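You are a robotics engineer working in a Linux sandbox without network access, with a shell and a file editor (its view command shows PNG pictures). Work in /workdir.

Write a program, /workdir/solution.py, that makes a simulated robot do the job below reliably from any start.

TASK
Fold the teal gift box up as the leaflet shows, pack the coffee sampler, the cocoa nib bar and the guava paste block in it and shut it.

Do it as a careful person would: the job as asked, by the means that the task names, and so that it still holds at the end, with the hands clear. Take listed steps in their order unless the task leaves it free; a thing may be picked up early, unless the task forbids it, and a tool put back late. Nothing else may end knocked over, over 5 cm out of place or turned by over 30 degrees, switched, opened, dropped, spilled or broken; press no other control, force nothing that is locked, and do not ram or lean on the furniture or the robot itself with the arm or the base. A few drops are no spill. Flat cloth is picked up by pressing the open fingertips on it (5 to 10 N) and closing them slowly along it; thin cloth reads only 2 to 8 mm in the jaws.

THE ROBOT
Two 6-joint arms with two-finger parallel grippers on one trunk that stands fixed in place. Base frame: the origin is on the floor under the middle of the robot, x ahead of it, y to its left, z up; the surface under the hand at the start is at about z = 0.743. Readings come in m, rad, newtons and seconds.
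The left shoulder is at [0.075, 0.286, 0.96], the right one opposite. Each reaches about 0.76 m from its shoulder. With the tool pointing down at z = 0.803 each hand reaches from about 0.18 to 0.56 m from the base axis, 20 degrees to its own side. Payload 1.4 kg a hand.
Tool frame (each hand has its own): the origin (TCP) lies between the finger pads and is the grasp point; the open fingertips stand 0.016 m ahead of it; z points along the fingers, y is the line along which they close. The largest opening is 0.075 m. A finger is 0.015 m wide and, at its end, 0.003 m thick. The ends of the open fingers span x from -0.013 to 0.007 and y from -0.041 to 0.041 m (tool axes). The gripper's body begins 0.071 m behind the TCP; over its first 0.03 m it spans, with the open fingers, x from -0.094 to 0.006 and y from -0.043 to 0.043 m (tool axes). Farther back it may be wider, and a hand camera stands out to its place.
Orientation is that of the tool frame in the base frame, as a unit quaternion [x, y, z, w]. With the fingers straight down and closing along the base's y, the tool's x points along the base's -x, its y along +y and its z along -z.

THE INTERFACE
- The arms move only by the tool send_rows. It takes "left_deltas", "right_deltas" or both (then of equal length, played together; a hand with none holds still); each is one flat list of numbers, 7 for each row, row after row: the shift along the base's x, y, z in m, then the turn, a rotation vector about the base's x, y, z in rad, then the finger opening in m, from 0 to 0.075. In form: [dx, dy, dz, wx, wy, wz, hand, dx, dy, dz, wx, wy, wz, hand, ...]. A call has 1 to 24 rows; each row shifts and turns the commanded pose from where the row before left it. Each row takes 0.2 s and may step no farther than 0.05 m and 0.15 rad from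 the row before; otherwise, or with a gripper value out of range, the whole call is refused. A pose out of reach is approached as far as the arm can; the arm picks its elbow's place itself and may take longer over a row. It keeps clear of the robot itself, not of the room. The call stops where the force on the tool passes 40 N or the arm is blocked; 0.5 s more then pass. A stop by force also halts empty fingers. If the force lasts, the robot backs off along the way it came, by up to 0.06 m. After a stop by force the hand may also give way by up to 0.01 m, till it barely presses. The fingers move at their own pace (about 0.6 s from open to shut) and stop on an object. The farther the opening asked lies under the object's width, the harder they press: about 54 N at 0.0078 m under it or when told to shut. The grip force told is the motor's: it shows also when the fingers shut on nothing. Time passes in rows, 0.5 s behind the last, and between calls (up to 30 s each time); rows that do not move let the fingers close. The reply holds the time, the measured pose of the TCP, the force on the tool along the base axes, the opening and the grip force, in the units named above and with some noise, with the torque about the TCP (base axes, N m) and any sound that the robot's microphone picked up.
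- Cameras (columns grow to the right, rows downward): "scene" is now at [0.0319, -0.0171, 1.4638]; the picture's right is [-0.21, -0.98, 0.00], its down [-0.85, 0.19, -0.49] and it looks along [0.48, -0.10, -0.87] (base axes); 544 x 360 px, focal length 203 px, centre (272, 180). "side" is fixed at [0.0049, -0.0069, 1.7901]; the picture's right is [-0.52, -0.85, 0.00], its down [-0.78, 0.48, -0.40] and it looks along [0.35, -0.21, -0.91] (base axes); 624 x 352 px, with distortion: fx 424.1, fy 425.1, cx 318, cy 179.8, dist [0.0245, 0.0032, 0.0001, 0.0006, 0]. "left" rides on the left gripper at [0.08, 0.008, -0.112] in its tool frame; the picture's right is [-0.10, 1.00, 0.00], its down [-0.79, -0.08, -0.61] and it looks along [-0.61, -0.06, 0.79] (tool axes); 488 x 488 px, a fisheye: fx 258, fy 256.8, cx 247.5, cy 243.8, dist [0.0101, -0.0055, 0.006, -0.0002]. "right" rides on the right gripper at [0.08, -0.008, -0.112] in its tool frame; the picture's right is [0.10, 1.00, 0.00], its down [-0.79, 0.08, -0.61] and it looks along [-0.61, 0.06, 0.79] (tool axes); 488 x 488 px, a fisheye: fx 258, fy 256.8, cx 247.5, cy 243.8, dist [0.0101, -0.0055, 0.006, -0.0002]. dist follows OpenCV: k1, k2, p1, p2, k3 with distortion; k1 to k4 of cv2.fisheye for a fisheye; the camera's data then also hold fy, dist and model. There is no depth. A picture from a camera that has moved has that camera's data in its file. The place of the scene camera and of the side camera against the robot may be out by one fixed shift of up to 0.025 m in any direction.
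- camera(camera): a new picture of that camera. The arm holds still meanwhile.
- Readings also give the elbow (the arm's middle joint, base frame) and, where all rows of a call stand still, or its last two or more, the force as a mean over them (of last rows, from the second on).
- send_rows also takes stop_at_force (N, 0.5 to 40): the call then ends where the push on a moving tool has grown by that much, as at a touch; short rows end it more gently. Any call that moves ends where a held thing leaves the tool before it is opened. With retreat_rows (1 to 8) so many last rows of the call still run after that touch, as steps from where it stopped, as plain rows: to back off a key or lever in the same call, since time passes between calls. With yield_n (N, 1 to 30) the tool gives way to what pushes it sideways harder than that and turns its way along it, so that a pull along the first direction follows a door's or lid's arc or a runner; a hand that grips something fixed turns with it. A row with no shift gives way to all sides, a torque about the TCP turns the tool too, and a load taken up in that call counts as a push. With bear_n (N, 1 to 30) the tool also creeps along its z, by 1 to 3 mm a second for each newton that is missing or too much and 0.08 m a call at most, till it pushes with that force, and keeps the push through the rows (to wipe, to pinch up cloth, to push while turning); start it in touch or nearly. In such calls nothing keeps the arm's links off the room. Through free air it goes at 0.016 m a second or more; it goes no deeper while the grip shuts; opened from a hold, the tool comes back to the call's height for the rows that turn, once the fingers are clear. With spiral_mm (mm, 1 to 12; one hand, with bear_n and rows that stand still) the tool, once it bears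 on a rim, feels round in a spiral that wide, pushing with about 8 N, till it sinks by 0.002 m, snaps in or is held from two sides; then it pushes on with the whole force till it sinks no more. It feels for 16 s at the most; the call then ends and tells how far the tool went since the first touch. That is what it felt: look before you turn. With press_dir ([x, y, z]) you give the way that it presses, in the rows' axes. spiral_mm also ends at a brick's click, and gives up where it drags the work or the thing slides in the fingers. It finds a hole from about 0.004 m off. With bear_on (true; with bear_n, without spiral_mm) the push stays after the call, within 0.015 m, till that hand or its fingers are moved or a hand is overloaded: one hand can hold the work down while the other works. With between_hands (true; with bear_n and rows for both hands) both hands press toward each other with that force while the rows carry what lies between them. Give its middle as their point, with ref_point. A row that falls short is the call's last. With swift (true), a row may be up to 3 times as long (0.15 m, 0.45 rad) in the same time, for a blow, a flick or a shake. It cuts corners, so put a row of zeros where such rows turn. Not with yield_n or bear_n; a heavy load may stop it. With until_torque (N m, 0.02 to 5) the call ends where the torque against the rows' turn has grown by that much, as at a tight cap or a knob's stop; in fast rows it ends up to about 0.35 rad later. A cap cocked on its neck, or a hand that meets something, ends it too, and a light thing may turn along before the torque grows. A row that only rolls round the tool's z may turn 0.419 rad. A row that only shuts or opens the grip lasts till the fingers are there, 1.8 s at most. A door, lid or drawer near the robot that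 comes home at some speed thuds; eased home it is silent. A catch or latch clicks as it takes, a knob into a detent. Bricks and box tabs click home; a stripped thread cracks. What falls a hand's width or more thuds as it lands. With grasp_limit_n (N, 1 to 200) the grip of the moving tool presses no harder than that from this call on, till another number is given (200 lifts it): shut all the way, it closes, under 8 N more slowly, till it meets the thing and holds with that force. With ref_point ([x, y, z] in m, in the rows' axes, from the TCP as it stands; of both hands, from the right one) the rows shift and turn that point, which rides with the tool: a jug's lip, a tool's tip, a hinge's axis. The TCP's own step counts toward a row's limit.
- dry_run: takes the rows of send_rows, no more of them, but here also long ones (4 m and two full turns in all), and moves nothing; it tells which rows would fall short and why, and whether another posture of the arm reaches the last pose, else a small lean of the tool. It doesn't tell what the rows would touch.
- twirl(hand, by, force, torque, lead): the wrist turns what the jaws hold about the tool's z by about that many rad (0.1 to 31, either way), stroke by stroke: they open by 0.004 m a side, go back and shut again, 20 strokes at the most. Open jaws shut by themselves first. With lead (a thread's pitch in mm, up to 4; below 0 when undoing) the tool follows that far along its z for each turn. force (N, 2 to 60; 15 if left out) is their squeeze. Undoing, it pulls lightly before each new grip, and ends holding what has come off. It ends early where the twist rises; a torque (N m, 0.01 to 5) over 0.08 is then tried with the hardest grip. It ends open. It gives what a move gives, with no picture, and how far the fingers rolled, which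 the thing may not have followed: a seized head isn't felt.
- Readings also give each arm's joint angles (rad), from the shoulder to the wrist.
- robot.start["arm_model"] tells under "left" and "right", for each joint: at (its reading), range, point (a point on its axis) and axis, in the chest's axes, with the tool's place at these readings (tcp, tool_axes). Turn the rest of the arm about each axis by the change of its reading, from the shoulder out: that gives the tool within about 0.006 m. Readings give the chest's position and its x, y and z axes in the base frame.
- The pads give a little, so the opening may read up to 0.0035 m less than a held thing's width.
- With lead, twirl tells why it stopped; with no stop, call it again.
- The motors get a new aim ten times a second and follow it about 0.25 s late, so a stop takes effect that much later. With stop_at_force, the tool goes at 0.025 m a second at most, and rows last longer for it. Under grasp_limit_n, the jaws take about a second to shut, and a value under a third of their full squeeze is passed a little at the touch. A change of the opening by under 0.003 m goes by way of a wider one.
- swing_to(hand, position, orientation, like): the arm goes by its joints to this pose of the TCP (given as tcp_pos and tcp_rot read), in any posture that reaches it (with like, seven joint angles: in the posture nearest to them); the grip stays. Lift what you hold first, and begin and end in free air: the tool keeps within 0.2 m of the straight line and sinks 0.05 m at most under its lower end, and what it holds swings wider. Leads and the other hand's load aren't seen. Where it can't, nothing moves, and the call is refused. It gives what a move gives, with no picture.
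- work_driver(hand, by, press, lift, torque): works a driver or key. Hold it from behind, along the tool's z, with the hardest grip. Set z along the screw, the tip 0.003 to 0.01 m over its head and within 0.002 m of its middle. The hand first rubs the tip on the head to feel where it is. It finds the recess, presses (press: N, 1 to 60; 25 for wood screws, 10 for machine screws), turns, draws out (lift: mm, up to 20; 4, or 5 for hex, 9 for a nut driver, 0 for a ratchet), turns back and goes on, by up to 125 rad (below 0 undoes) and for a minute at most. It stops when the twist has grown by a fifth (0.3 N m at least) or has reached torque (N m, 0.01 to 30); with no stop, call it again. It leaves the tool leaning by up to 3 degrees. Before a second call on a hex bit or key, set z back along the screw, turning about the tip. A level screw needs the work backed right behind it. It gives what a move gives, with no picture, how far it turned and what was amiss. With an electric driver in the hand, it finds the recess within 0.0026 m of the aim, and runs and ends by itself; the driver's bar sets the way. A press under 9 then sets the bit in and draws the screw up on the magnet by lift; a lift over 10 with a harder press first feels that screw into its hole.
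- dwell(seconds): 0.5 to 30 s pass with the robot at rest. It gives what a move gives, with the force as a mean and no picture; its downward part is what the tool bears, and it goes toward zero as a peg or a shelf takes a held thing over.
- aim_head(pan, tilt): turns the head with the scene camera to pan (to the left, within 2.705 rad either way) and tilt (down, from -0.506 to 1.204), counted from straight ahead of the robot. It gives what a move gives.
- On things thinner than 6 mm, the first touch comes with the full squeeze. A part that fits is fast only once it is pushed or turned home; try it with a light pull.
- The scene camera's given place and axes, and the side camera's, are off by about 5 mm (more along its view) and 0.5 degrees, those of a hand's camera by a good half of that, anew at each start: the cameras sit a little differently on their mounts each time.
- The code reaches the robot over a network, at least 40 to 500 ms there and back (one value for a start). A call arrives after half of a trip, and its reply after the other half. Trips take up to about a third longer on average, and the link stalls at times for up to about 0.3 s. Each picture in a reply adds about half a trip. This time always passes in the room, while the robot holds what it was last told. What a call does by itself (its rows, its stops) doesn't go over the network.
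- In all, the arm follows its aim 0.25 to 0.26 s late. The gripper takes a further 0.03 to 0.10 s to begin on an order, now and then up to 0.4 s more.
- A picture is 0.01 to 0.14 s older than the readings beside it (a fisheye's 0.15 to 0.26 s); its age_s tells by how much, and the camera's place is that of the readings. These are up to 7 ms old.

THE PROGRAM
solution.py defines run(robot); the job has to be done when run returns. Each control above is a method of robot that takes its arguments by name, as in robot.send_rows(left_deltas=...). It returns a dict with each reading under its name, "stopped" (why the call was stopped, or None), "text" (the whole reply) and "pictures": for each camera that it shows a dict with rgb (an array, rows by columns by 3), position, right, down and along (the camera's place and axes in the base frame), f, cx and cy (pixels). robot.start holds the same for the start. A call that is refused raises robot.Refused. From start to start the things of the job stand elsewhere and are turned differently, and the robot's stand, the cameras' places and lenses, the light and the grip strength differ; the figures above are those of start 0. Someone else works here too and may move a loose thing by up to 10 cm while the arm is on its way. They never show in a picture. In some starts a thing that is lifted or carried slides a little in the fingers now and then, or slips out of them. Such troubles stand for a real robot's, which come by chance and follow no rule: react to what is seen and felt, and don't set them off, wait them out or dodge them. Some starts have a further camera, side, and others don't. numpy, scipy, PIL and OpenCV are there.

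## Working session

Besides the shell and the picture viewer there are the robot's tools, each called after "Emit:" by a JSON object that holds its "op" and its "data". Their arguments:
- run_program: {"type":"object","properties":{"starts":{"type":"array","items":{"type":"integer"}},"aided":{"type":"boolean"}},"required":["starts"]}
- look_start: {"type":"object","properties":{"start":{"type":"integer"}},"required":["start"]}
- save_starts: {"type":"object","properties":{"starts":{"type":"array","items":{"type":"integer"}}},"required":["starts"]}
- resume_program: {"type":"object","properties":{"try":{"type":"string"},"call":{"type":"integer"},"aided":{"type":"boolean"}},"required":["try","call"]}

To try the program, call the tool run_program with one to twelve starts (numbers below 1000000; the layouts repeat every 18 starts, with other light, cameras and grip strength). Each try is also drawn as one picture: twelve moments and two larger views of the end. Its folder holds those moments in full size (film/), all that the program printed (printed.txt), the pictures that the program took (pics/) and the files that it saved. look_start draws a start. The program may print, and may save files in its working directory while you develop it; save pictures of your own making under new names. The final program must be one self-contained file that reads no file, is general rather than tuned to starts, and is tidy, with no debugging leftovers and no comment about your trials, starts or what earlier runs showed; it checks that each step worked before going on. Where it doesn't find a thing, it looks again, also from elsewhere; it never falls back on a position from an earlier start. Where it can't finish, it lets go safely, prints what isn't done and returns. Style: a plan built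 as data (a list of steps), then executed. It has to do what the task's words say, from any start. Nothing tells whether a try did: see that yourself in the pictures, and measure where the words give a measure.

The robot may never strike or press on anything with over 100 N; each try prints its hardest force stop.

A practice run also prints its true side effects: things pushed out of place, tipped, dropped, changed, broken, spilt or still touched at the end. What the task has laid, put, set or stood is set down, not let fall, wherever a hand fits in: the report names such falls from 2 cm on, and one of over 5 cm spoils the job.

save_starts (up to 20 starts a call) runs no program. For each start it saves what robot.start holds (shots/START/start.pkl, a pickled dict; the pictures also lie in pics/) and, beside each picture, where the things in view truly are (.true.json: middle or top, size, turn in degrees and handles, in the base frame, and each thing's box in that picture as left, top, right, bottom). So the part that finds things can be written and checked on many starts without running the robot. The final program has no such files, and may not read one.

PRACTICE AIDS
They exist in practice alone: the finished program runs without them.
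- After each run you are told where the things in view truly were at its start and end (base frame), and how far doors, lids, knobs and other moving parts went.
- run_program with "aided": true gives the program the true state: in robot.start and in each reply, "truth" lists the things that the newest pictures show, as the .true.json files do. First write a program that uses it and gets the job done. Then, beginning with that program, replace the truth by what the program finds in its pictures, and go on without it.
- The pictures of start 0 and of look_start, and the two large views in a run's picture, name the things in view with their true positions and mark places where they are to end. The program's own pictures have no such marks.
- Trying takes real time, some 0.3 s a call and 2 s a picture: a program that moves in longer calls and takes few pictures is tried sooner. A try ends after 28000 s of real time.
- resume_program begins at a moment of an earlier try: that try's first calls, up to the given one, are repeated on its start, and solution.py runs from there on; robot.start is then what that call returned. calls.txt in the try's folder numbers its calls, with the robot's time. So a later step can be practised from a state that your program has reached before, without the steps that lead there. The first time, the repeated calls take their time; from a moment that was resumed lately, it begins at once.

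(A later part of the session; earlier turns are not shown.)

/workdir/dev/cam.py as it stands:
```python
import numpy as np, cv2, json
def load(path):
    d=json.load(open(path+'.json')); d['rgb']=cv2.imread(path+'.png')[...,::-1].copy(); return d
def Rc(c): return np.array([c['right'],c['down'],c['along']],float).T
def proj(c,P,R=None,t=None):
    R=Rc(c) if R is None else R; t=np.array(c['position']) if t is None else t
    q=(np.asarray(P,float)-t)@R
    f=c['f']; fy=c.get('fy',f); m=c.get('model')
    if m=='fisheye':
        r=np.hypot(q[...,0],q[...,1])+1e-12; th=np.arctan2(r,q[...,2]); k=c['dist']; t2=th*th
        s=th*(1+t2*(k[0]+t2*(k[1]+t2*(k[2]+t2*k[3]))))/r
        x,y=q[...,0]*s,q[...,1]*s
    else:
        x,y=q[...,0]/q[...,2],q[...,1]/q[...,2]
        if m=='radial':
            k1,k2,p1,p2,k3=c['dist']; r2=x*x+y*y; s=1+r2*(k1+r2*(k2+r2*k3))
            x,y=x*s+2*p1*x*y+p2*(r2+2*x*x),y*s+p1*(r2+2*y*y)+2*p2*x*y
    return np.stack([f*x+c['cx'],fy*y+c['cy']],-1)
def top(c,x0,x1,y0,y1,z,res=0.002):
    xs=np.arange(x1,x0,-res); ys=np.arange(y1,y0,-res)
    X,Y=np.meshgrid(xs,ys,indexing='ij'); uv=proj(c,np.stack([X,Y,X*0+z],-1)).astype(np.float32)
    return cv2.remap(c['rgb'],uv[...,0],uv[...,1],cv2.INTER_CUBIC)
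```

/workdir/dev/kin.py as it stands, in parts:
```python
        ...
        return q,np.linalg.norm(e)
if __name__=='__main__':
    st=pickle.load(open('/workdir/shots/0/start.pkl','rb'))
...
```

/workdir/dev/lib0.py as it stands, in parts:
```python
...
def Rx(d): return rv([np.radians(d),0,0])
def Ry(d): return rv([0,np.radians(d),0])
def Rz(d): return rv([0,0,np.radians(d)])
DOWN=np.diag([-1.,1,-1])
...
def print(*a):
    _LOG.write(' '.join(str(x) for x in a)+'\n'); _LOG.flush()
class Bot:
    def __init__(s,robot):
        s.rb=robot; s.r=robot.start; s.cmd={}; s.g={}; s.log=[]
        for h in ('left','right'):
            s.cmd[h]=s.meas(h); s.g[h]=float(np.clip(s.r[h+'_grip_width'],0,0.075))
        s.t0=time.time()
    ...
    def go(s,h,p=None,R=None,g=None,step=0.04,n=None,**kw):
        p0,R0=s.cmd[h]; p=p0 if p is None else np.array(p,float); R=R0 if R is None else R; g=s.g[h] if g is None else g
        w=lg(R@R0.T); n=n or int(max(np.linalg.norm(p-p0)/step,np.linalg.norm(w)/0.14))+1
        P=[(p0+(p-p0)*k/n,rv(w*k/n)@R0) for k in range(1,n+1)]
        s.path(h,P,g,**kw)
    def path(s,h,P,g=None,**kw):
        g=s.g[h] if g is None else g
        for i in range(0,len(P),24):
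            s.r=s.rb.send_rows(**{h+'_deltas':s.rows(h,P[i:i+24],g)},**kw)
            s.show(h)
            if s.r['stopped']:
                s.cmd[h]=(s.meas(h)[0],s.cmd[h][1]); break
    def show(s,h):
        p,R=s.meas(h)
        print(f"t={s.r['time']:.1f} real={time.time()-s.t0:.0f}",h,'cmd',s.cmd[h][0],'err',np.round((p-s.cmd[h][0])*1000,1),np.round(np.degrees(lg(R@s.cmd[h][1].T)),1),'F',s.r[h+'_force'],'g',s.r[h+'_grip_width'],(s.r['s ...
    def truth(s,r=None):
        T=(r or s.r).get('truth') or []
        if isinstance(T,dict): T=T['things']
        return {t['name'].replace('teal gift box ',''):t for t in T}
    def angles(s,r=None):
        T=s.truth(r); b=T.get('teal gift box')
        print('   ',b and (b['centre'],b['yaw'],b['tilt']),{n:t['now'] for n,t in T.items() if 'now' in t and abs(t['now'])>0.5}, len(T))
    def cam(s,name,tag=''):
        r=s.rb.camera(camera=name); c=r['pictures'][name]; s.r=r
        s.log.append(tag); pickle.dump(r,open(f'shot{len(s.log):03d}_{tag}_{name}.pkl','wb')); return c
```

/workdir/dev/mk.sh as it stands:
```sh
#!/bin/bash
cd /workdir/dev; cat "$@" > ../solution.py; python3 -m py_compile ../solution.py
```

Emit:
{"op": "run_program", "data": {"starts": [9], "aided": true}}

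```text
start 9: the program ran to its end; ended at 45 s after 36 calls; force stops 0; side effects: giftbox is still touched; picture: runs/004_start9/film.png
truly, at the start (base frame, m): teal gift box middle [0.366, -0.004, 0.744], turned -89.0 degrees; coffee sampler middle [0.4, 0.327, 0.753], turned 143.0 degrees; teal gift box inside top [0.37, -0.004, 0.746], turned -89.0 degrees; cocoa nib bar middle [0.624, 0.332, 0.751], turned 88.0 degrees; guava paste block middle [0.538, -0.268, 0.751], turned -2.0 degrees; teal gift box right front ear middle [0.276, -0.128, 0.744], turned to -0.0 degrees (shut 90.0, open 0.0); teal gift box front wall middle [0.273, -0.006, 0.744], turned to 0.0 degrees (shut 90.0, open 0.0); teal gift box left front ear middle [0.272, 0.117, 0.744], turned to -0.0 degrees (shut 90.0, open 0.0); teal gift box left wall top middle [0.364, 0.163, 0.744], turned to 0.0 degrees (shut 90.0, open 0.0); teal gift box left outer wall middle [0.364, 0.127, 0.744], turned to 0.0 degrees (shut 90.0, open 0.0); teal gift box left inner wall middle [0.363, 0.198, 0.744], turned to 0.0 degrees (shut 90.0, open 0.0); teal gift box right outer wall middle [0.369, -0.135, 0.744], turned to 0.0 degrees (shut 90.0, open 0.0); teal gift box right wall top middle [0.369, -0.171, 0.744], turned to 0.0 degrees (shut 90.0, open 0.0); teal gift box right inner wall middle [0.37, -0.206, 0.744], turned to 0.0 degrees (shut 90.0, open 0.0); teal gift box left back ear middle [0.457, 0.12, 0.744], turned to 0.0 degrees (shut 90.0, open 0.0); teal gift box right back ear middle [0.461, -0.125, 0.744], turned to 0.0 degrees (shut 90.0, open 0.0)
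truly, at the end (base frame, m): teal gift box middle [0.366, -0.002, 0.744], turned -89.0 degrees; coffee sampler middle [0.4, 0.327, 0.753], turned 143.0 degrees; teal gift box inside top [0.37, -0.002, 0.746], turned -89.0 degrees; cocoa nib bar middle [0.624, 0.332, 0.751], turned 88.0 degrees; guava paste block middle [0.538, -0.268, 0.751], turned -2.0 degrees; teal gift box right inner wall middle [0.369, -0.205, 0.745], turned to -0.1 degrees (shut 90.0, open 0.0); teal gift box right wall top middle [0.369, -0.169, 0.745], turned to -0.1 degrees (shut 90.0, open 0.0); teal gift box front wall middle [0.272, -0.004, 0.745], turned to 0.0 degrees (shut 90.0, open 0.0); teal gift box back wall middle [0.46, -0.001, 0.744], turned to 0.0 degrees (shut 90.0, open 0.0); teal gift box right outer wall middle [0.368, -0.133, 0.745], turned to 0.1 degrees (shut 90.0, open 0.0); teal gift box left outer wall middle [0.364, 0.129, 0.745], turned to 0.0 degrees (shut 90.0, open 0.0); teal gift box right front ear middle [0.275, -0.126, 0.745], turned to 0.0 degrees (shut 90.0, open 0.0); teal gift box right back ear middle [0.461, -0.123, 0.745], turned to 0.0 degrees (shut 90.0, open 0.0); teal gift box left front ear middle [0.272, 0.119, 0.745], turned to 0.0 degrees (shut 90.0, open 0.0); teal gift box left back ear middle [0.457, 0.121, 0.745], turned to 0.0 degrees (shut 90.0, open 0.0); teal gift box left wall top middle [0.364, 0.164, 0.745], turned to -0.0 degrees (shut 90.0, open 0.0)
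truly, parts that move: teal gift box right front ear turns from 90 (shut) to 0 (open) degrees: -0 at the start, -0 to -0 on the way, 0 at the end; teal gift box front wall turns from 90 (shut) to 0 (open) degrees: 0 at the start, 0 to 0 on the way, 0 at the end; teal gift box left front ear turns from 90 (shut) to 0 (open) degrees: -0 at the start, -0 to -0 on the way, 0 at the end; teal gift box left wall top turns from 90 (shut) to 0 (open) degrees: 0 at the start, 0 to 0 on the way, -0 at the end; teal gift box left outer wall turns from 90 (shut) to 0 (open) degrees: 0 at the start, 0 to 0 on the way, 0 at the end; teal gift box left inner wall turns from 90 (shut) to 0 (open) degrees: 0 at the start, 0 to 0 on the way, 0 at the end; teal gift box right outer wall turns from 90 (shut) to 0 (open) degrees: 0 at the start, 0 to 0.1 on the way, 0.1 at the end; teal gift box right wall top turns from 90 (shut) to 0 (open) degrees: 0 at the start, -0.1 to 0 on the way, -0.1 at the end
```

```bash
cd /workdir; d=$(ls -d runs/* | tail -1); cut -c1-200 $d/log.txt | tail -n +9; ls $d
```

```text
t=26.9 real=31 left cmd [0.33 0.1  0.9 ] err [ -9.9 -16.2  -3. ] [ 0.9  0.6 72.4] F [-1.9, -0.2, -1.0] g 0.0001  
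t=29.2 real=34 right cmd [ 0.33 -0.3   0.9 ] err [2.4 2.  3.5] [ 0.3 -0.2  0.3] F [-0.6, -0.6, 2.5] g 0.0749  
t=30.6 real=35 left cmd [0.366 0.    0.79 ] err [ -8.  -11.4   4. ] [-0.1  0.2 73. ] F [-6.8, 6.4, 1.2] g 0.0001  
t=32.0 real=36 left cmd [0.366 0.    0.752] err [ -4.9 -16.6  11.1] [-0.8  0.1 72.9] F [-2.5, 3.4, 4.9] g 0.0001  
t=34.0 real=39 right cmd [ 0.366  -0.2472  0.8202] err [-1.8  0.7  2.1] [-0.6  0.4  0.2] F [-3.0, 1.7, 2.4] g 0.0749  
t=35.6 real=42 right cmd [ 0.366  -0.2472  0.7782] err [ 1.5 -1.4  8.1] [-0.3  0.  -0. ] F [-2.5, 1.6, 4.9] g 0.075  
    ([0.366, -0.004, 0.744], -89.0, 0) {} 16
t=36.5 real=45 right cmd [ 0.366  -0.2372  0.7782] err [ 3.6 -9.   8.1] [-0.5  0.7 -0.9] F [4.5, -9.3, 5.3] g 0.0749  
    ([0.366, -0.004, 0.744], -89.0, 0) {} 16
t=37.3 real=47 right cmd [ 0.366  -0.2322  0.7782] err [  4.  -12.7   8. ] [-0.8  0.8 -1.5] F [4.0, -10.5, 3.5] g 0.0749  
    ([0.366, -0.004, 0.744], -89.0, 0) {} 16
t=38.0 real=48 right cmd [ 0.366  -0.2272  0.7782] err [  5.  -14.9   7.6] [-1.5  0.6 -1.6] F [3.7, -10.3, 6.3] g 0.0749  
    ([0.366, -0.004, 0.744], -89.0, 0) {} 16
t=38.8 real=50 right cmd [ 0.366  -0.2222  0.7782] err [  5.3 -17.2   7.8] [-1.8  0.3 -1.6] F [1.1, -9.4, 5.8] g 0.0749  
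    ([0.366, -0.004, 0.744], -89.0, 0) {} 16
t=39.6 real=51 right cmd [ 0.366  -0.2172  0.7782] err [  6.8 -18.6   7.8] [-2.2  0.1 -1.8] F [3.7, -10.9, 6.0] g 0.0749  
    ([0.366, -0.004, 0.744], -89.0, 0) {} 16
t=40.4 real=53 right cmd [ 0.366  -0.2122  0.7782] err [  8.4 -18.3   7.6] [-2.4 -0.2 -1.6] F [0.6, -9.5, 7.5] g 0.0749  
    ([0.366, -0.004, 0.744], -89.0, 0) {} 16
t=41.1 real=54 right cmd [ 0.366  -0.2072  0.7782] err [  9.8 -18.8   7.9] [-2.5 -0.4 -1.8] F [2.5, -10.5, 7.5] g 0.0749  
    ([0.366, -0.004, 0.744], -89.0, 0) {} 16
t=41.9 real=56 right cmd [ 0.366  -0.2022  0.7782] err [ 10.6 -19.8   7.7] [-2.5 -0.7 -2.1] F [3.1, -11.7, 6.0] g 0.0749  
    ([0.366, -0.004, 0.744], -89.0, 0) {} 16
t=42.8 real=59 right cmd [ 0.366  -0.2072  0.7852] err [  9.7 -15.4   1.4] [-2.5 -0.7 -1.8] F [2.3, -7.6, 4.0] g 0.0749  
    ([0.366, -0.004, 0.744], -89.0, 0) {} 16
t=43.6 real=61 right cmd [ 0.366  -0.2072  0.7902] err [  8.6 -12.8  -2.6] [-2.5 -0.7 -1.3] F [3.4, -5.9, 1.5] g 0.075  
    ([0.366, -0.003, 0.744], -89.0, 0) {} 16
t=44.3 real=62 right cmd [ 0.366  -0.2072  0.8002] err [ 2.4 -6.7 -7.3] [-1.6 -0.  -0.3] F [1.7, -1.0, -1.8] g 0.075  
    ([0.366, -0.002, 0.744], -89.0, 0) {} 16
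t=45.1 real=63 right cmd [ 0.366  -0.2072  0.8202] err [-0.8 -4.4 -7.3] [-1.1  0.5 -0. ] F [0.4, 0.2, -3.4] g 0.075  
    ([0.366, -0.002, 0.744], -89.0, 0) {} 16
calls.txt
film
film.png
log.txt
pics
printed.txt
shot001_grip_right.pkl
shot002_grip_right.pkl
shot003_grip_right.pkl
shot004_grip_right.pkl
shot005_grip_right.pkl
shot006_grip_right.pkl
shot007_a_right.pkl
shot008_b_right.pkl
shot009_c_right.pkl
shot010_c_side.pkl
solution.py
```

```bash
cd /workdir/dev; d=$(ls -d ../runs/* | tail -1); head -8 $d/log.txt | cut -c1-250; cat > v.py <<'E'
import sys,glob,pickle,cv2,numpy as np
def lastrun(): return sorted(glob.glob('/workdir/runs/*'),key=lambda p:int(p.split('/')[-1].split('_')[0]))[-1]
def mont(ims,cols,w=None):
    H=max(i.shape[0] for i in ims);W=max(i.shape[1] for i in ims)
    ims=[cv2.copyMakeBorder(i,0,H-i.shape[0],0,W-i.shape[1],0) for i in ims]
    while len(ims)%cols: ims.append(np.zeros_like(ims[0]))
    return np.vstack([np.hstack(ims[i:i+cols]) for i in range(0,len(ims),cols)])
if __name__=='__main__':
    d=lastrun() if sys.argv[1]=='-' else glob.glob('/workdir/runs/'+sys.argv[1]+'*')[0]
    fs=sorted(glob.glob(d+'/shot*.pkl')); cols=int(sys.argv[2]); sc=float(sys.argv[3])
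    sel=sys.argv[4:]
    if sel:
        out=[]
        for a in sel:
            if a[0].isdigit():
                lo,hi=(a.split('-')+[a])[:2]; out+=[f for f in fs if int(lo)<=int(f.split('shot')[-1][:3])<=int(hi)]
            else: out+=[f for f in fs if a in f.split('/')[-1]]
        fs=out
    ims=[]
    for f in fs:
        r=pickle.load(open(f,'rb')); n,c=list(r['pictures'].items())[0]; im=c['rgb']
        if n in('left','right'): im=im[:400]
        im=(255*(im/255.)**0.8).astype(np.uint8)
        k=sc*488/im.shape[1]
        im=cv2.resize(im,None,fx=k,fy=k,interpolation=cv2.INTER_CUBIC if k>1 else cv2.INTER_AREA)
        cv2.putText(im,f.split('/')[-1][4:-4],(3,14),0,0.5,(255,255,0),1); ims.append(im)
    cv2.imwrite('/workdir/pics/a.png',mont(ims,cols)[...,::-1])
E
python3 v.py - 2 1.2 7-10
python3 - <<'E'
import pickle,glob,cv2,numpy as np
from cam import *
from v import *
from scipy.spatial.transform import Rotation as Rot
ims=[]
for i,f in enumerate(sorted(glob.glob(lastrun()+'/shot*grip*'))):
    r=pickle.load(open(f,'rb')); c=r['pictures']['right']; p=np.array(r['left_tcp_pos']); R=Rot.from_quat(r['left_tcp_rot']).as_matrix()
    a,z=np.meshgrid(np.arange(-.12,.12,.0005),np.arange(-.22,.04,.0005))
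    side=i in(2,3)
    P=np.stack([a,a*0,z] if side else [a*0,a,z],-1)@R.T+p
    uv=proj(c,P).astype(np.float32); im=cv2.remap(c['rgb'],uv[...,0],uv[...,1],cv2.INTER_CUBIC); im=(255*(im/255.)**0.55).astype(np.uint8)
    for k in range(0,520,40): im[k,::4]=(255,0,0) if k!=440 else (255,255,0)
    for k in range(0,480,40): im[::4,k]=(255,0,0) if k!=240 else (255,255,0)
    ims.append(im)
cv2.imwrite('../pics/b.png',mont(ims,3)[...,::-1])
E
```

```text
t=1.2 real=1 left cmd [0.3  0.25 0.98] err [ 0.4 -2.7  0.1] [-0.2  0.8  0.3] F [6.8, -2.1, 3.5] g 0.0751  
t=3.6 real=3 right cmd [ 0.33 -0.1   1.  ] err [-3.  -1.2 -4.6] [-1.   0.6 -0.2] F [0.3, 0.7, -0.3] g 0.0749  
t=6.9 real=5 left cmd [0.37 0.03 0.87] err [-2.5  2.6 -0.3] [-0.2  0.4  0. ] F [-3.6, 3.1, 1.0] g 0.0751  
t=10.8 real=11 left cmd [0.37 0.03 0.87] err [-1.9  1.7 -0.3] [-0.2  0.3 -0.1] F [-1.9, 1.5, 0.6] g 0.0  
t=14.3 real=15 left cmd [0.37 0.03 0.87] err [0.6 1.2 1.2] [-0.5 -0.4  1. ] F [-6.5, 5.6, -1.0] g 0.0  
t=19.0 real=20 left cmd [0.37 0.03 0.87] err [1.2 1.5 1.5] [-0.6 -0.4  1.1] F [-1.7, 1.5, -0.4] g 0.075  
t=20.5 real=23 left cmd [0.38 0.05 0.87] err [ -7.8 -15.    2.1] [-0.5  0.1 73.8] F [-4.2, 4.4, -0.3] g 0.075  
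t=24.4 real=27 left cmd [0.38 0.05 0.87] err [ -7.5 -16.    1.8] [-0.4 -0.  73.7] F [-0.8, 0.8, 0.3] g 0.0001  Traceback (most recent call last):
  File "<stdin>", line 7, in <module>
KeyError: 'left_tcp_pos'
```

View /workdir/pics/a.png

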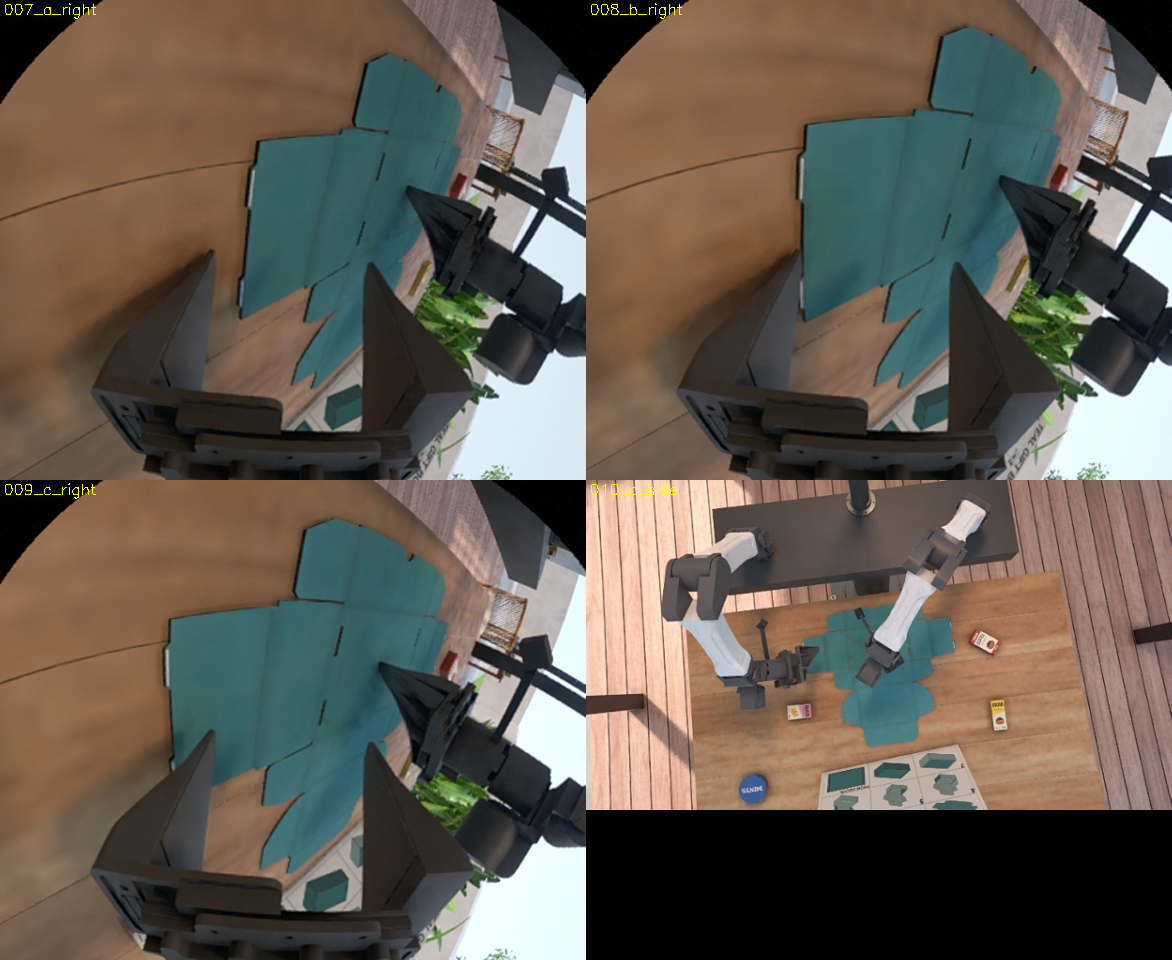

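View /workdir/pics/b.png

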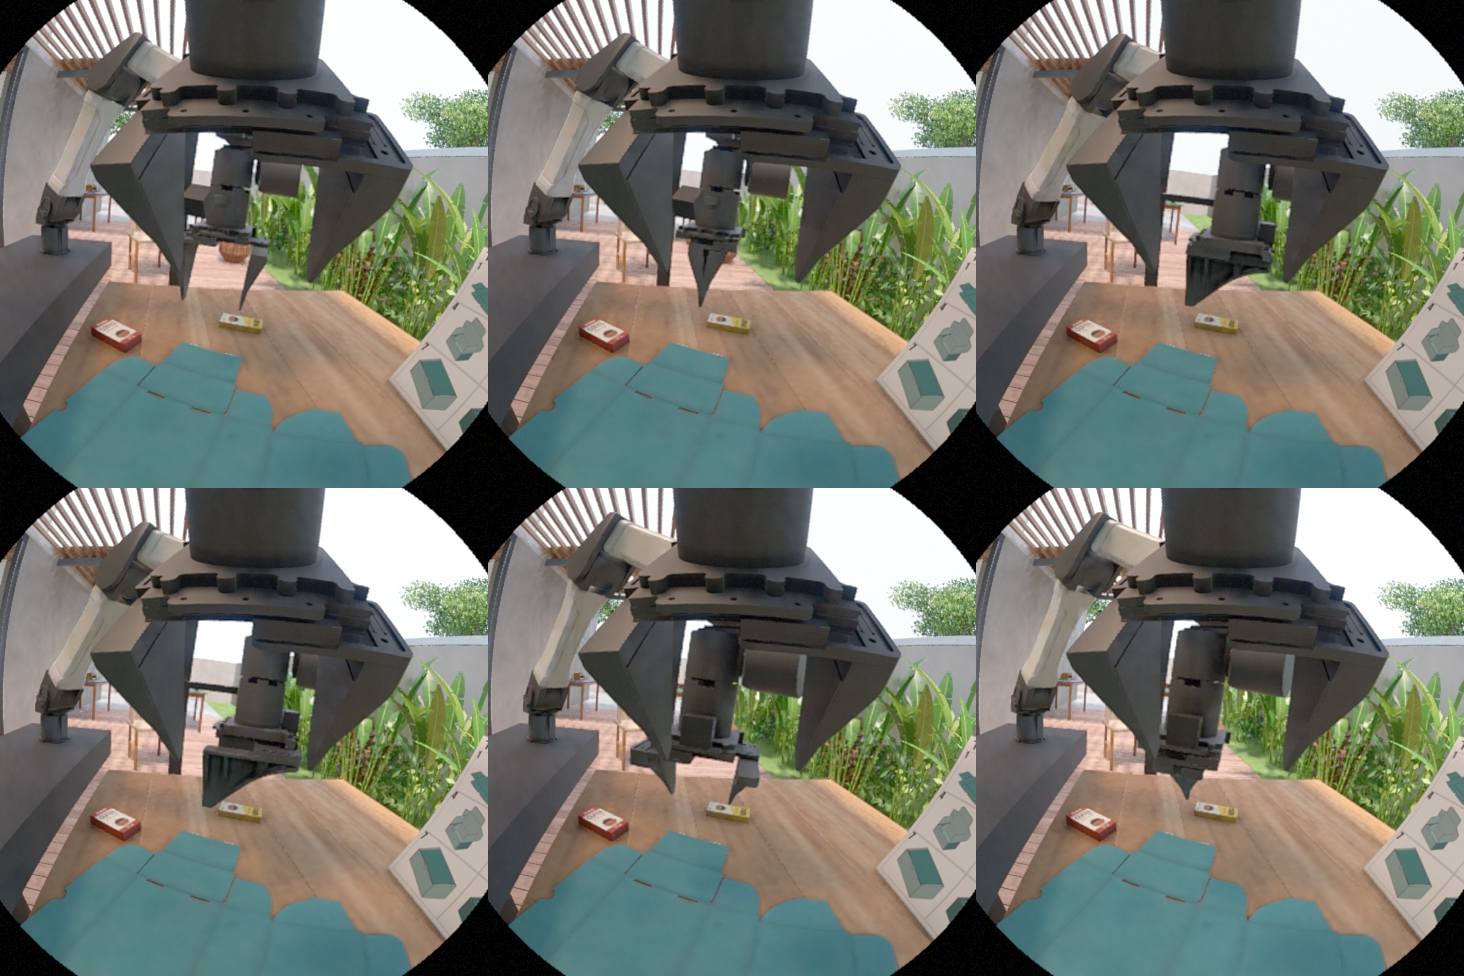

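```bash
cd /workdir/dev; python3 - <<'E'
s=open('lib0.py').read()
s=s.replace("c=r['pictures'][name]; s.r=r","c=r['pictures'][name]; r={**s.r,**r}; s.r=r")
s=s.replace("(s.r['stopped'] or '')[:150],s.r.get('sound','')","[l[:260] for l in s.r['text'].split('\\n') if not l.startswith(('time','left_','right_','chest','head','left joints','right joints'))] or ''")
open('lib0.py','w').write(s)
import pickle,glob,cv2,numpy as np
from cam import *
from v import *
from scipy.spatial.transform import Rotation as Rot
ims=[]
for i,f in enumerate(sorted(glob.glob(lastrun()+'/shot*grip*'))[:4]):
    r=pickle.load(open(f,'rb')); c=r['pictures']['right']; p=np.array([[.3675,.0326,.8697],[.3681,.0317,.8697],[.3706,.0312,.8712],[.3712,.0315,.8715]][i]); R=Rot.from_euler('z',[70,70,-19,-19][i],degrees=True).as_matrix()@np.diag([-1,1,-1])
    a,z=np.meshgrid(np.arange(-.12,.12,.0004),np.arange(-.18,.04,.0004))
    side=i in(2,3)
    P=np.stack([a,a*0-(0.038 if i==3 else 0),z] if side else [a*0,a,z],-1)@R.T+p
    uv=proj(c,P).astype(np.float32); im=cv2.remap(c['rgb'],uv[...,0],uv[...,1],cv2.INTER_CUBIC); im=(255*(im/255.)**0.55).astype(np.uint8)
    for k in range(0,550,50): im[k,::4]=(255,0,0) if k!=450 else (255,255,0)
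    for k in range(0,600,50): im[::4,k]=(255,0,0) if k!=300 else (255,255,0)
    ims.append(im)
cv2.imwrite('../pics/b.png',mont(ims,2)[...,::-1])
E
cat > e3.py <<'E'
def tip(p,R,y=0,x=0): return np.array(p)-R@np.array([x,y,0.016])
def run(robot):
    b=Bot(robot)
    b.go('right',[0.33,-0.3,0.95],DOWN,0.075)
    b.go('left',[0.33,0.1,0.9],Rz(-30)@DOWN,0)
    b.go('left',[0.366,0.0,0.79])
    b.go('left',[0.366,0.0,0.748],step=0.01)
    for tilt in (0,12,25,38):
        R=Rx(tilt)@DOWN
        e=b.truth()['teal gift box']['centre'][1]-0.232
        print('tilt',tilt,'edge',e)
        b.go('right',tip([0.37,e-0.012,0.77],R,-0.038),R)
        b.go('right',tip([0.37,e-0.012,0.748],R,-0.038),R,step=0.01)
        b.go('right',tip([0.37,e-0.012,0.740],R,-0.038),R,step=0.004)
        b.go('right',tip([0.37,e+0.016,0.741],R,-0.038),R,step=0.005); b.cam('right',f'a{tilt}'); b.angles()
        for z in (0.745,0.75,0.755,0.765):
            b.go('right',tip([0.37,e+0.016,z],R,-0.038),R,step=0.003); b.angles()
        b.cam('right',f'c{tilt}')
        b.go('right',tip([0.37,e-0.03,0.77],R,-0.038),R); b.angles()
E
./mk.sh lib0.py e3.py
```

```text
(no output)
```

View /workdir/pics/b.png

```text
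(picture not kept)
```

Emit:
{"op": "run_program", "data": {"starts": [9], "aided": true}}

```text
start 9: the program ran to its end; ended at 49 s after 48 calls; force stops 0; side effects: giftbox is still touched; picture: runs/005_start9/film.png
truly, at the start (base frame, m): teal gift box middle [0.366, -0.004, 0.744], turned -89.0 degrees; coffee sampler middle [0.4, 0.327, 0.753], turned 143.0 degrees; teal gift box inside top [0.37, -0.004, 0.746], turned -89.0 degrees; cocoa nib bar middle [0.624, 0.332, 0.751], turned 88.0 degrees; guava paste block middle [0.538, -0.268, 0.751], turned -2.0 degrees; teal gift box right front ear middle [0.276, -0.128, 0.744], turned to -0.0 degrees (shut 90.0, open 0.0); teal gift box front wall middle [0.273, -0.006, 0.744], turned to 0.0 degrees (shut 90.0, open 0.0); teal gift box left front ear middle [0.272, 0.117, 0.744], turned to -0.0 degrees (shut 90.0, open 0.0); teal gift box left wall top middle [0.364, 0.163, 0.744], turned to 0.0 degrees (shut 90.0, open 0.0); teal gift box left outer wall middle [0.364, 0.127, 0.744], turned to 0.0 degrees (shut 90.0, open 0.0); teal gift box left inner wall middle [0.363, 0.198, 0.744], turned to 0.0 degrees (shut 90.0, open 0.0); teal gift box right outer wall middle [0.369, -0.135, 0.744], turned to 0.0 degrees (shut 90.0, open 0.0); teal gift box right wall top middle [0.369, -0.171, 0.744], turned to 0.0 degrees (shut 90.0, open 0.0); teal gift box right inner wall middle [0.37, -0.206, 0.744], turned to 0.0 degrees (shut 90.0, open 0.0); teal gift box left back ear middle [0.457, 0.12, 0.744], turned to 0.0 degrees (shut 90.0, open 0.0); teal gift box right back ear middle [0.461, -0.125, 0.744], turned to 0.0 degrees (shut 90.0, open 0.0)
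truly, at the end (base frame, m): teal gift box middle [0.366, 0.0, 0.744], turned -89.0 degrees; coffee sampler middle [0.4, 0.327, 0.753], turned 143.0 degrees; teal gift box inside top [0.37, 0.0, 0.746], turned -89.0 degrees; cocoa nib bar middle [0.624, 0.332, 0.751], turned 88.0 degrees; guava paste block middle [0.538, -0.268, 0.751], turned -2.0 degrees; teal gift box right inner wall middle [0.369, -0.202, 0.746], turned to 1.2 degrees (shut 90.0, open 0.0); teal gift box back wall middle [0.46, 0.001, 0.744], turned to 0.0 degrees (shut 90.0, open 0.0); teal gift box right wall top middle [0.369, -0.167, 0.745], turned to 1.2 degrees (shut 90.0, open 0.0); teal gift box front wall middle [0.273, -0.002, 0.745], turned to 0.1 degrees (shut 90.0, open 0.0); teal gift box left outer wall middle [0.364, 0.131, 0.745], turned to 0.0 degrees (shut 90.0, open 0.0); teal gift box right outer wall middle [0.368, -0.131, 0.745], turned to 0.1 degrees (shut 90.0, open 0.0); teal gift box left back ear middle [0.457, 0.124, 0.745], turned to 0.0 degrees (shut 90.0, open 0.0); teal gift box left front ear middle [0.272, 0.121, 0.745], turned to -0.0 degrees (shut 90.0, open 0.0); teal gift box right back ear middle [0.461, -0.121, 0.745], turned to 0.0 degrees (shut 90.0, open 0.0); teal gift box left wall top middle [0.364, 0.167, 0.745], turned to -0.0 degrees (shut 90.0, open 0.0); teal gift box right front ear middle [0.275, -0.124, 0.745], turned to -0.0 degrees (shut 90.0, open 0.0)
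truly, parts that move: teal gift box right front ear turns from 90 (shut) to 0 (open) degrees: -0 at the start, -0 to -0 on the way, -0 at the end; teal gift box front wall turns from 90 (shut) to 0 (open) degrees: 0 at the start, 0 to 0.1 on the way, 0.1 at the end; teal gift box left front ear turns from 90 (shut) to 0 (open) degrees: -0 at the start, -0 to -0 on the way, -0 at the end; teal gift box left wall top turns from 90 (shut) to 0 (open) degrees: 0 at the start, 0 to 0 on the way, -0 at the end; teal gift box left outer wall turns from 90 (shut) to 0 (open) degrees: 0 at the start, 0 to 0 on the way, 0 at the end; teal gift box left inner wall turns from 90 (shut) to 0 (open) degrees: 0 at the start, 0 to 0 on the way, 0 at the end; teal gift box right outer wall turns from 90 (shut) to 0 (open) degrees: 0 at the start, 0 to 4 on the way, 0.1 at the end; teal gift box right wall top turns from 90 (shut) to 0 (open) degrees: 0 at the start, 0 to 2.1 on the way, 1.2 at the end
```

```bash
cd /workdir/dev; d=$(ls -d ../runs/* | tail -1); cut -c1-200 $d/log.txt; python3 v.py - 4 0.8
```

```text
t=2.0 real=2 right cmd [ 0.33 -0.3   0.95] err [-4.4 -0.6  2.6] [-0.3  0.5 -0.3] F [-4.2, 1.2, -1.7] g 0.0749 
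t=3.3 real=3 left cmd [0.33 0.1  0.9 ] err [-0.6  1.4  5. ] [-0.4 -0.   0.6] F [-2.8, 3.1, -0.1] g 0.0001 
t=4.7 real=4 left cmd [0.366 0.    0.79 ] err [-1.5  2.3  4.9] [-0.2  0.3 -0.3] F [-7.9, 8.1, 0.3] g 0.0001 
t=6.3 real=5 left cmd [0.366 0.    0.748] err [ 3.7 -2.3 14. ] [-0.8 -0.4 -0.2] F [3.4, -2.9, 4.4] g 0.0001 
tilt 0 edge -0.23600000000000002
t=7.9 real=8 right cmd [ 0.37  -0.21   0.786] err [-5.5 -2.2  5.8] [-0.2  0.5  0.1] F [-5.1, -2.3, 1.3] g 0.0749 
t=9.0 real=10 right cmd [ 0.37  -0.21   0.764] err [ 1.4 -0.3  5.8] [ 0.  -0.5  0.1] F [-0.9, -1.0, 2.3] g 0.0749 
t=10.2 real=11 right cmd [ 0.37  -0.21   0.756] err [ 2.5 -0.4  5.8] [ 0.  -0.5 -0. ] F [1.8, 0.4, 1.7] g 0.0749 
t=12.0 real=14 right cmd [ 0.37  -0.182  0.757] err [  1.3 -18.3   6.3] [-3.1 -0.3 -0. ] F [-2.7, -6.0, 4.3] g 0.0742 
    ([0.366, -0.004, 0.744], -89.0, 0) {} 16
t=13.1 real=18 right cmd [ 0.37  -0.182  0.761] err [-2.6 -4.4  3.3] [-1.   0.2  0.5] F [-2.6, -1.0, 2.2] g 0.0753 
    ([0.366, -0.004, 0.744], -89.0, 0) {} 16
t=14.0 real=19 right cmd [ 0.37  -0.182  0.766] err [-2.2 -3.3 -0.8] [-0.9  0.2  0.2] F [-1.6, -2.1, -0.3] g 0.0753 
    ([0.366, -0.004, 0.744], -89.0, 0) {} 16
t=15.0 real=20 right cmd [ 0.37  -0.182  0.771] err [-2.1 -3.3 -4.3] [-0.9  0.5  0.2] F [-0.3, -1.0, -3.2] g 0.0753 
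    ([0.366, -0.004, 0.744], -89.0, 0) {} 16
t=16.4 real=22 right cmd [ 0.37  -0.182  0.781] err [-2.6 -3.8 -6.7] [-1.   0.5  0.1] F [1.2, 0.2, -2.5] g 0.0753 
    ([0.366, -0.004, 0.744], -89.0, 0) {} 16
t=17.4 real=25 right cmd [ 0.37  -0.228  0.786] err [ 1.4 -0.1 -2.9] [-0.8  0.1 -0.3] F [4.6, 1.0, -2.8] g 0.0753 
    ([0.366, -0.004, 0.744], -89.0, 0) {} 16
tilt 12 edge -0.23600000000000002
t=18.4 real=27 right cmd [ 0.37   -0.2142  0.7936] err [-1.9 -1.1 -3.4] [-0.6  0.9 -0.2] F [3.5, 1.5, -2.8] g 0.0753 
t=19.6 real=28 right cmd [ 0.37   -0.2142  0.7716] err [3.7 0.5 5.5] [-0.3 -0.7 -0.2] F [-0.1, 0.8, 2.4] g 0.0753 
t=20.8 real=30 right cmd [ 0.37   -0.2142  0.7636] err [ 2.9 -0.   5.4] [-0.4 -0.6 -0.2] F [0.1, 0.7, 0.9] g 0.0753 
t=22.6 real=32 right cmd [ 0.37   -0.1862  0.7646] err [ -1.5 -11.4   0.9] [-2.2 -0.1 -0.2] F [-4.9, -4.7, 1.2] g 0.0753 
    ([0.366, -0.004, 0.744], -89.0, 0) {} 16
t=23.6 real=36 right cmd [ 0.37   -0.1862  0.7686] err [ -1.6 -11.6  -2.2] [-2.2  0.  -0.2] F [-3.2, -4.2, -1.1] g 0.0753 
    ([0.366, -0.004, 0.744], -89.0, 0) {} 16
t=24.6 real=37 right cmd [ 0.37   -0.1862  0.7736] err [ -1.6 -11.6  -5.9] [-2.2  0.3 -0.2] F [-0.4, -3.7, -1.6] g 0.0753 
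    ([0.366, -0.004, 0.744], -89.0, 0) {'right outer wall': 0.6} 16
t=25.6 real=39 right cmd [ 0.37   -0.1862  0.7786] err [ -1.8 -11.7  -8.2] [-2.2  0.3 -0.2] F [0.1, -3.1, -2.8] g 0.0753 
    ([0.366, -0.004, 0.744], -89.0, 0) {'right outer wall': 1.5} 16
t=26.9 real=40 right cmd [ 0.37   -0.1862  0.7886] err [ -1.7 -11.1  -8.4] [-2.4  0.2 -0.1] F [0.9, -3.1, -2.3] g 0.0753 
    ([0.366, -0.004, 0.744], -89.0, 0) {'right inner wall': 1.8, 'right wall top': 2.1, 'right outer wall': 4.0} 16
t=28.0 real=43 right cmd [ 0.37   -0.2322  0.7936] err [ 2.3 -0.5 -3.8] [-0.7 -0.2 -0.3] F [7.4, 1.1, -3.0] g 0.0753 
    ([0.366, -0.004, 0.744], -89.0, 0) {'right inner wall': 1.1, 'right wall top': 1.0} 16
tilt 25 edge -0.23600000000000002
t=29.0 real=45 right cmd [ 0.37   -0.2203  0.8006] err [ 1.4 -0.3 -1. ] [-0.6  0.1 -0.1] F [4.0, 0.5, -1.3] g 0.0753 
t=30.2 real=47 right cmd [ 0.37   -0.2203  0.7786] err [3.1 0.3 4.8] [-0.5 -0.6 -0.1] F [0.9, 0.4, 3.5] g 0.0753 
t=31.4 real=49 right cmd [ 0.37   -0.2203  0.7706] err [ 1.9 -0.4  4.9] [-0.5 -0.3 -0.1] F [-0.7, 1.5, 2.5] g 0.0753 
t=33.1 real=51 right cmd [ 0.37   -0.1923  0.7716] err [  2.3 -22.    1.3] [-4.4 -0.1 -0.8] F [1.7, -6.7, 5.4] g 0.0753 
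    ([0.366, -0.004, 0.744], -89.0, 0) {'right inner wall': 1.1, 'right wall top': 1.0} 16
t=34.2 real=55 right cmd [ 0.37   -0.1923  0.7756] err [ -0.4 -11.5  -1.2] [-2.6  0.1  0.1] F [2.3, -2.5, 0.8] g 0.0753 
    ([0.366, -0.003, 0.744], -89.0, 0) {'right inner wall': 1.0, 'right wall top': 0.9} 16
t=35.2 real=56 right cmd [ 0.37   -0.1923  0.7806] err [ -0.5 -11.3  -5.9] [-2.6  0.2  0. ] F [1.4, -3.0, -0.9] g 0.0753 
    ([0.366, -0.003, 0.744], -89.0, 0) {'right inner wall': 1.0, 'right wall top': 0.9} 16
t=36.1 real=57 right cmd [ 0.37   -0.1923  0.7856] err [ -0.8 -11.3  -9.7] [-2.6  0.2  0. ] F [2.1, -2.1, -3.0] g 0.0753 
    ([0.366, -0.003, 0.744], -89.0, 0) {'right inner wall': 1.0, 'right wall top': 0.9} 16
t=37.5 real=59 right cmd [ 0.37   -0.1923  0.7956] err [ -0.9 -10.9  -9.3] [-2.6  0.2  0. ] F [-0.2, -0.5, -3.0] g 0.0753 
    ([0.366, -0.003, 0.744], -89.0, 0) {'right inner wall': 1.5, 'right wall top': 1.8, 'right outer wall': 3.9} 16
t=38.6 real=63 right cmd [ 0.37   -0.2383  0.8006] err [-4.1 -0.7 -6.2] [-0.9  1.  -0.1] F [2.9, -0.6, -2.3] g 0.0753 
    ([0.366, -0.003, 0.744], -89.0, 0) {'right inner wall': 1.1, 'right wall top': 1.0} 16
tilt 38 edge -0.23500000000000001
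t=39.6 real=65 right cmd [ 0.37   -0.2269  0.806 ] err [-0.2  0.5  2. ] [-0.6 -0.4 -0. ] F [-3.7, 2.1, 1.1] g 0.0753 
t=40.8 real=66 right cmd [ 0.37   -0.2269  0.784 ] err [1.9 0.2 4.8] [-0.6 -0.5 -0. ] F [-0.1, 0.4, 2.5] g 0.0753 
t=41.9 real=68 right cmd [ 0.37   -0.2269  0.776 ] err [ 2.1 -0.3  6.2] [-0.6 -0.4 -0.1] F [-1.0, 0.3, 2.7] g 0.0752 
t=43.7 real=70 right cmd [ 0.37   -0.1989  0.777 ] err [  3.9 -17.6   4.1] [-3.3 -0.2 -1.3] F [3.6, -9.2, 6.1] g 0.0753 
    ([0.366, -0.003, 0.744], -89.0, 0) {'right inner wall': 1.1, 'right wall top': 1.0} 16
t=44.8 real=74 right cmd [ 0.37   -0.1989  0.781 ] err [  3.4 -10.8   0.5] [-2.8 -0.5 -0.3] F [3.0, -3.2, 3.4] g 0.0753 
    ([0.366, 0.0, 0.744], -89.0, 0) {'right inner wall': 0.7, 'right wall top': 0.6} 16
t=45.8 real=75 right cmd [ 0.37   -0.1989  0.786 ] err [  3.3 -10.8  -4.2] [-2.8 -0.5 -0.3] F [4.3, -4.9, 1.0] g 0.0753 
    ([0.366, 0.0, 0.744], -89.0, 0) {'right inner wall': 0.7, 'right wall top': 0.6} 16
t=46.7 real=77 right cmd [ 0.37   -0.1989  0.791 ] err [  2.8 -10.8  -8.4] [-2.8 -0.3 -0.3] F [3.3, -3.6, -2.8] g 0.0753 
    ([0.366, 0.0, 0.744], -89.0, 0) {'right inner wall': 0.7, 'right wall top': 0.6} 16
t=48.1 real=79 right cmd [ 0.37   -0.1989  0.801 ] err [  2.6 -10.5  -9.2] [-2.7 -0.5 -0.3] F [4.3, -3.3, -2.8] g 0.0753 
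    ([0.366, 0.0, 0.744], -89.0, 0) {'right inner wall': 1.2, 'right wall top': 1.5, 'right outer wall': 3.3} 16
t=49.2 real=82 right cmd [ 0.37   -0.2449  0.806 ] err [-1.4 -1.2 -2.6] [-1.2  0.3 -0. ] F [-2.7, 1.2, -0.8] g 0.0753 
    ([0.366, 0.0, 0.744], -89.0, 0) {'right inner wall': 1.2, 'right wall top': 1.2} 16
```

View /workdir/pics/a.png

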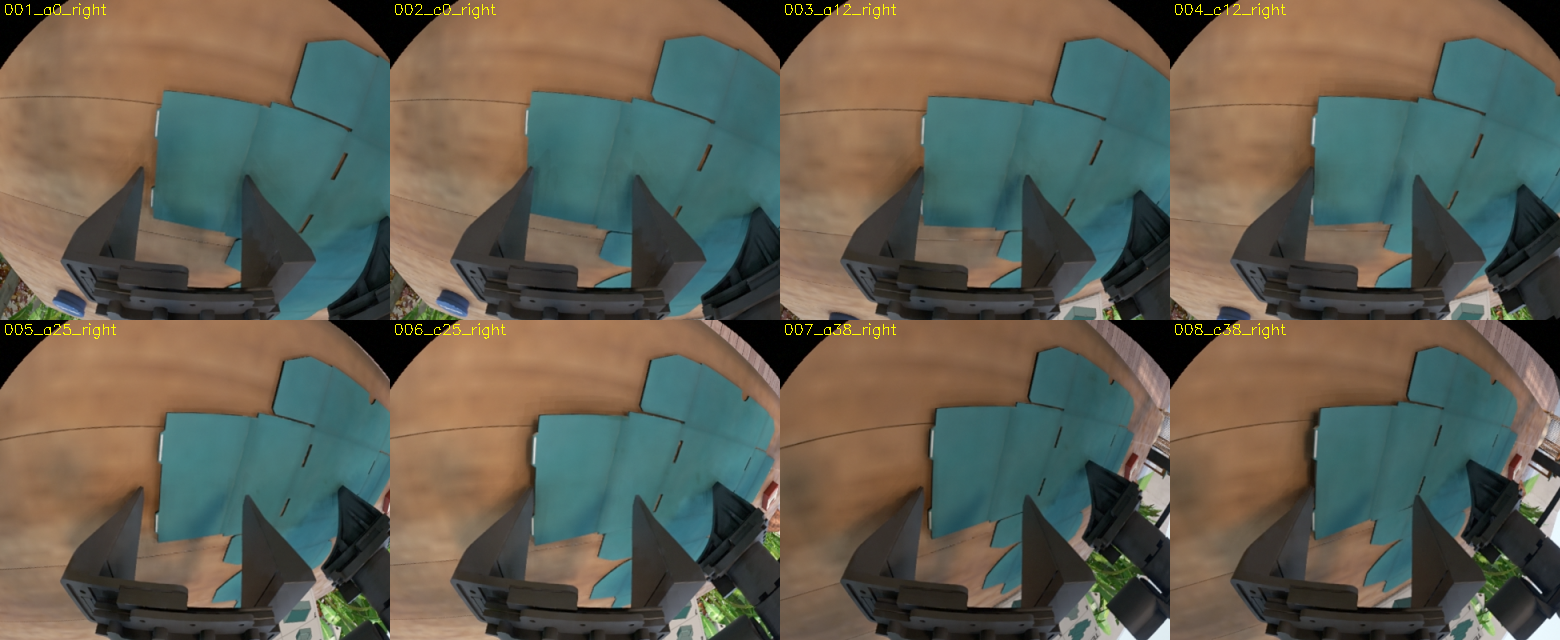

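```bash
cd /workdir/dev; python3 - <<'E'
s=open('lib0.py').read()
s=s.replace("            s.show(h)\n","            s.show(h); s.rec.append((h,dict(s.cmd),{k:v for k,v in s.r.items() if k not in('pictures','text')})); pickle.dump((s.rb.start['arm_model'] if 'arm_model' in s.rb.start else None,s.rec),open('rec.pkl','wb'))\n")
s=s.replace("s.log=[]","s.log=[]; s.rec=[]")
open('lib0.py','w').write(s)
E
cat > e4.py <<'E'
def tip(p,R,y=0,x=0): return np.array(p)-R@np.array([x,y,0.016])
def run(robot):
    b=Bot(robot)
    b.go('left',[0.33,0.16,0.95],Rz(-10)@DOWN,0)
    b.go('left',[0.415,0.07,0.79])
    b.go('left',[0.415,0.07,0.748],step=0.01)
    R=Ry(-15)@Rz(90)@DOWN
    hx=0.366-0.0615; y=-0.06
    def T(x,z): return tip([hx+x,y,0.7445+z],R,0,-0.003)
    b.go('right',T(-0.08,0.08),R,0)
    b.go('right',T(-0.078,0.006),R,step=0.02); b.cam('right','a')
    b.go('right',T(-0.078,-0.005),R,step=0.004)
    b.go('right',T(-0.052,-0.003),R,step=0.005); b.cam('right','b'); b.angles()
    for a in (10,20,30,40,50):
        a=np.radians(a); b.go('right',T(-0.054*np.cos(a),0.054*np.sin(a)+0.005),R,step=0.004); b.angles()
    b.cam('right','c')
    b.go('right',T(-0.085,0.03),R,step=0.01); b.angles(); b.cam('right','d')
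    b.go('right',T(-0.085,0.004),R,step=0.01); b.angles()
    for x,z in ((-0.045,0.004),(-0.03,0.03),(0.0,0.045),(-0.07,0.03),(0.025,0.045),(-0.05,0.04),(0.03,0.045),(0.045,0.03),(0.03,0.05),(-0.05,0.05)):
        b.go('right',T(x,z),R,step=0.008); b.angles()
    b.cam('right','e'); b.cam('side','e')
    for i in range(3):
        b.r=robot.dwell(seconds=[2,5,15][i]); b.angles()
E
./mk.sh lib0.py e4.py
```

```text
(no output)
```

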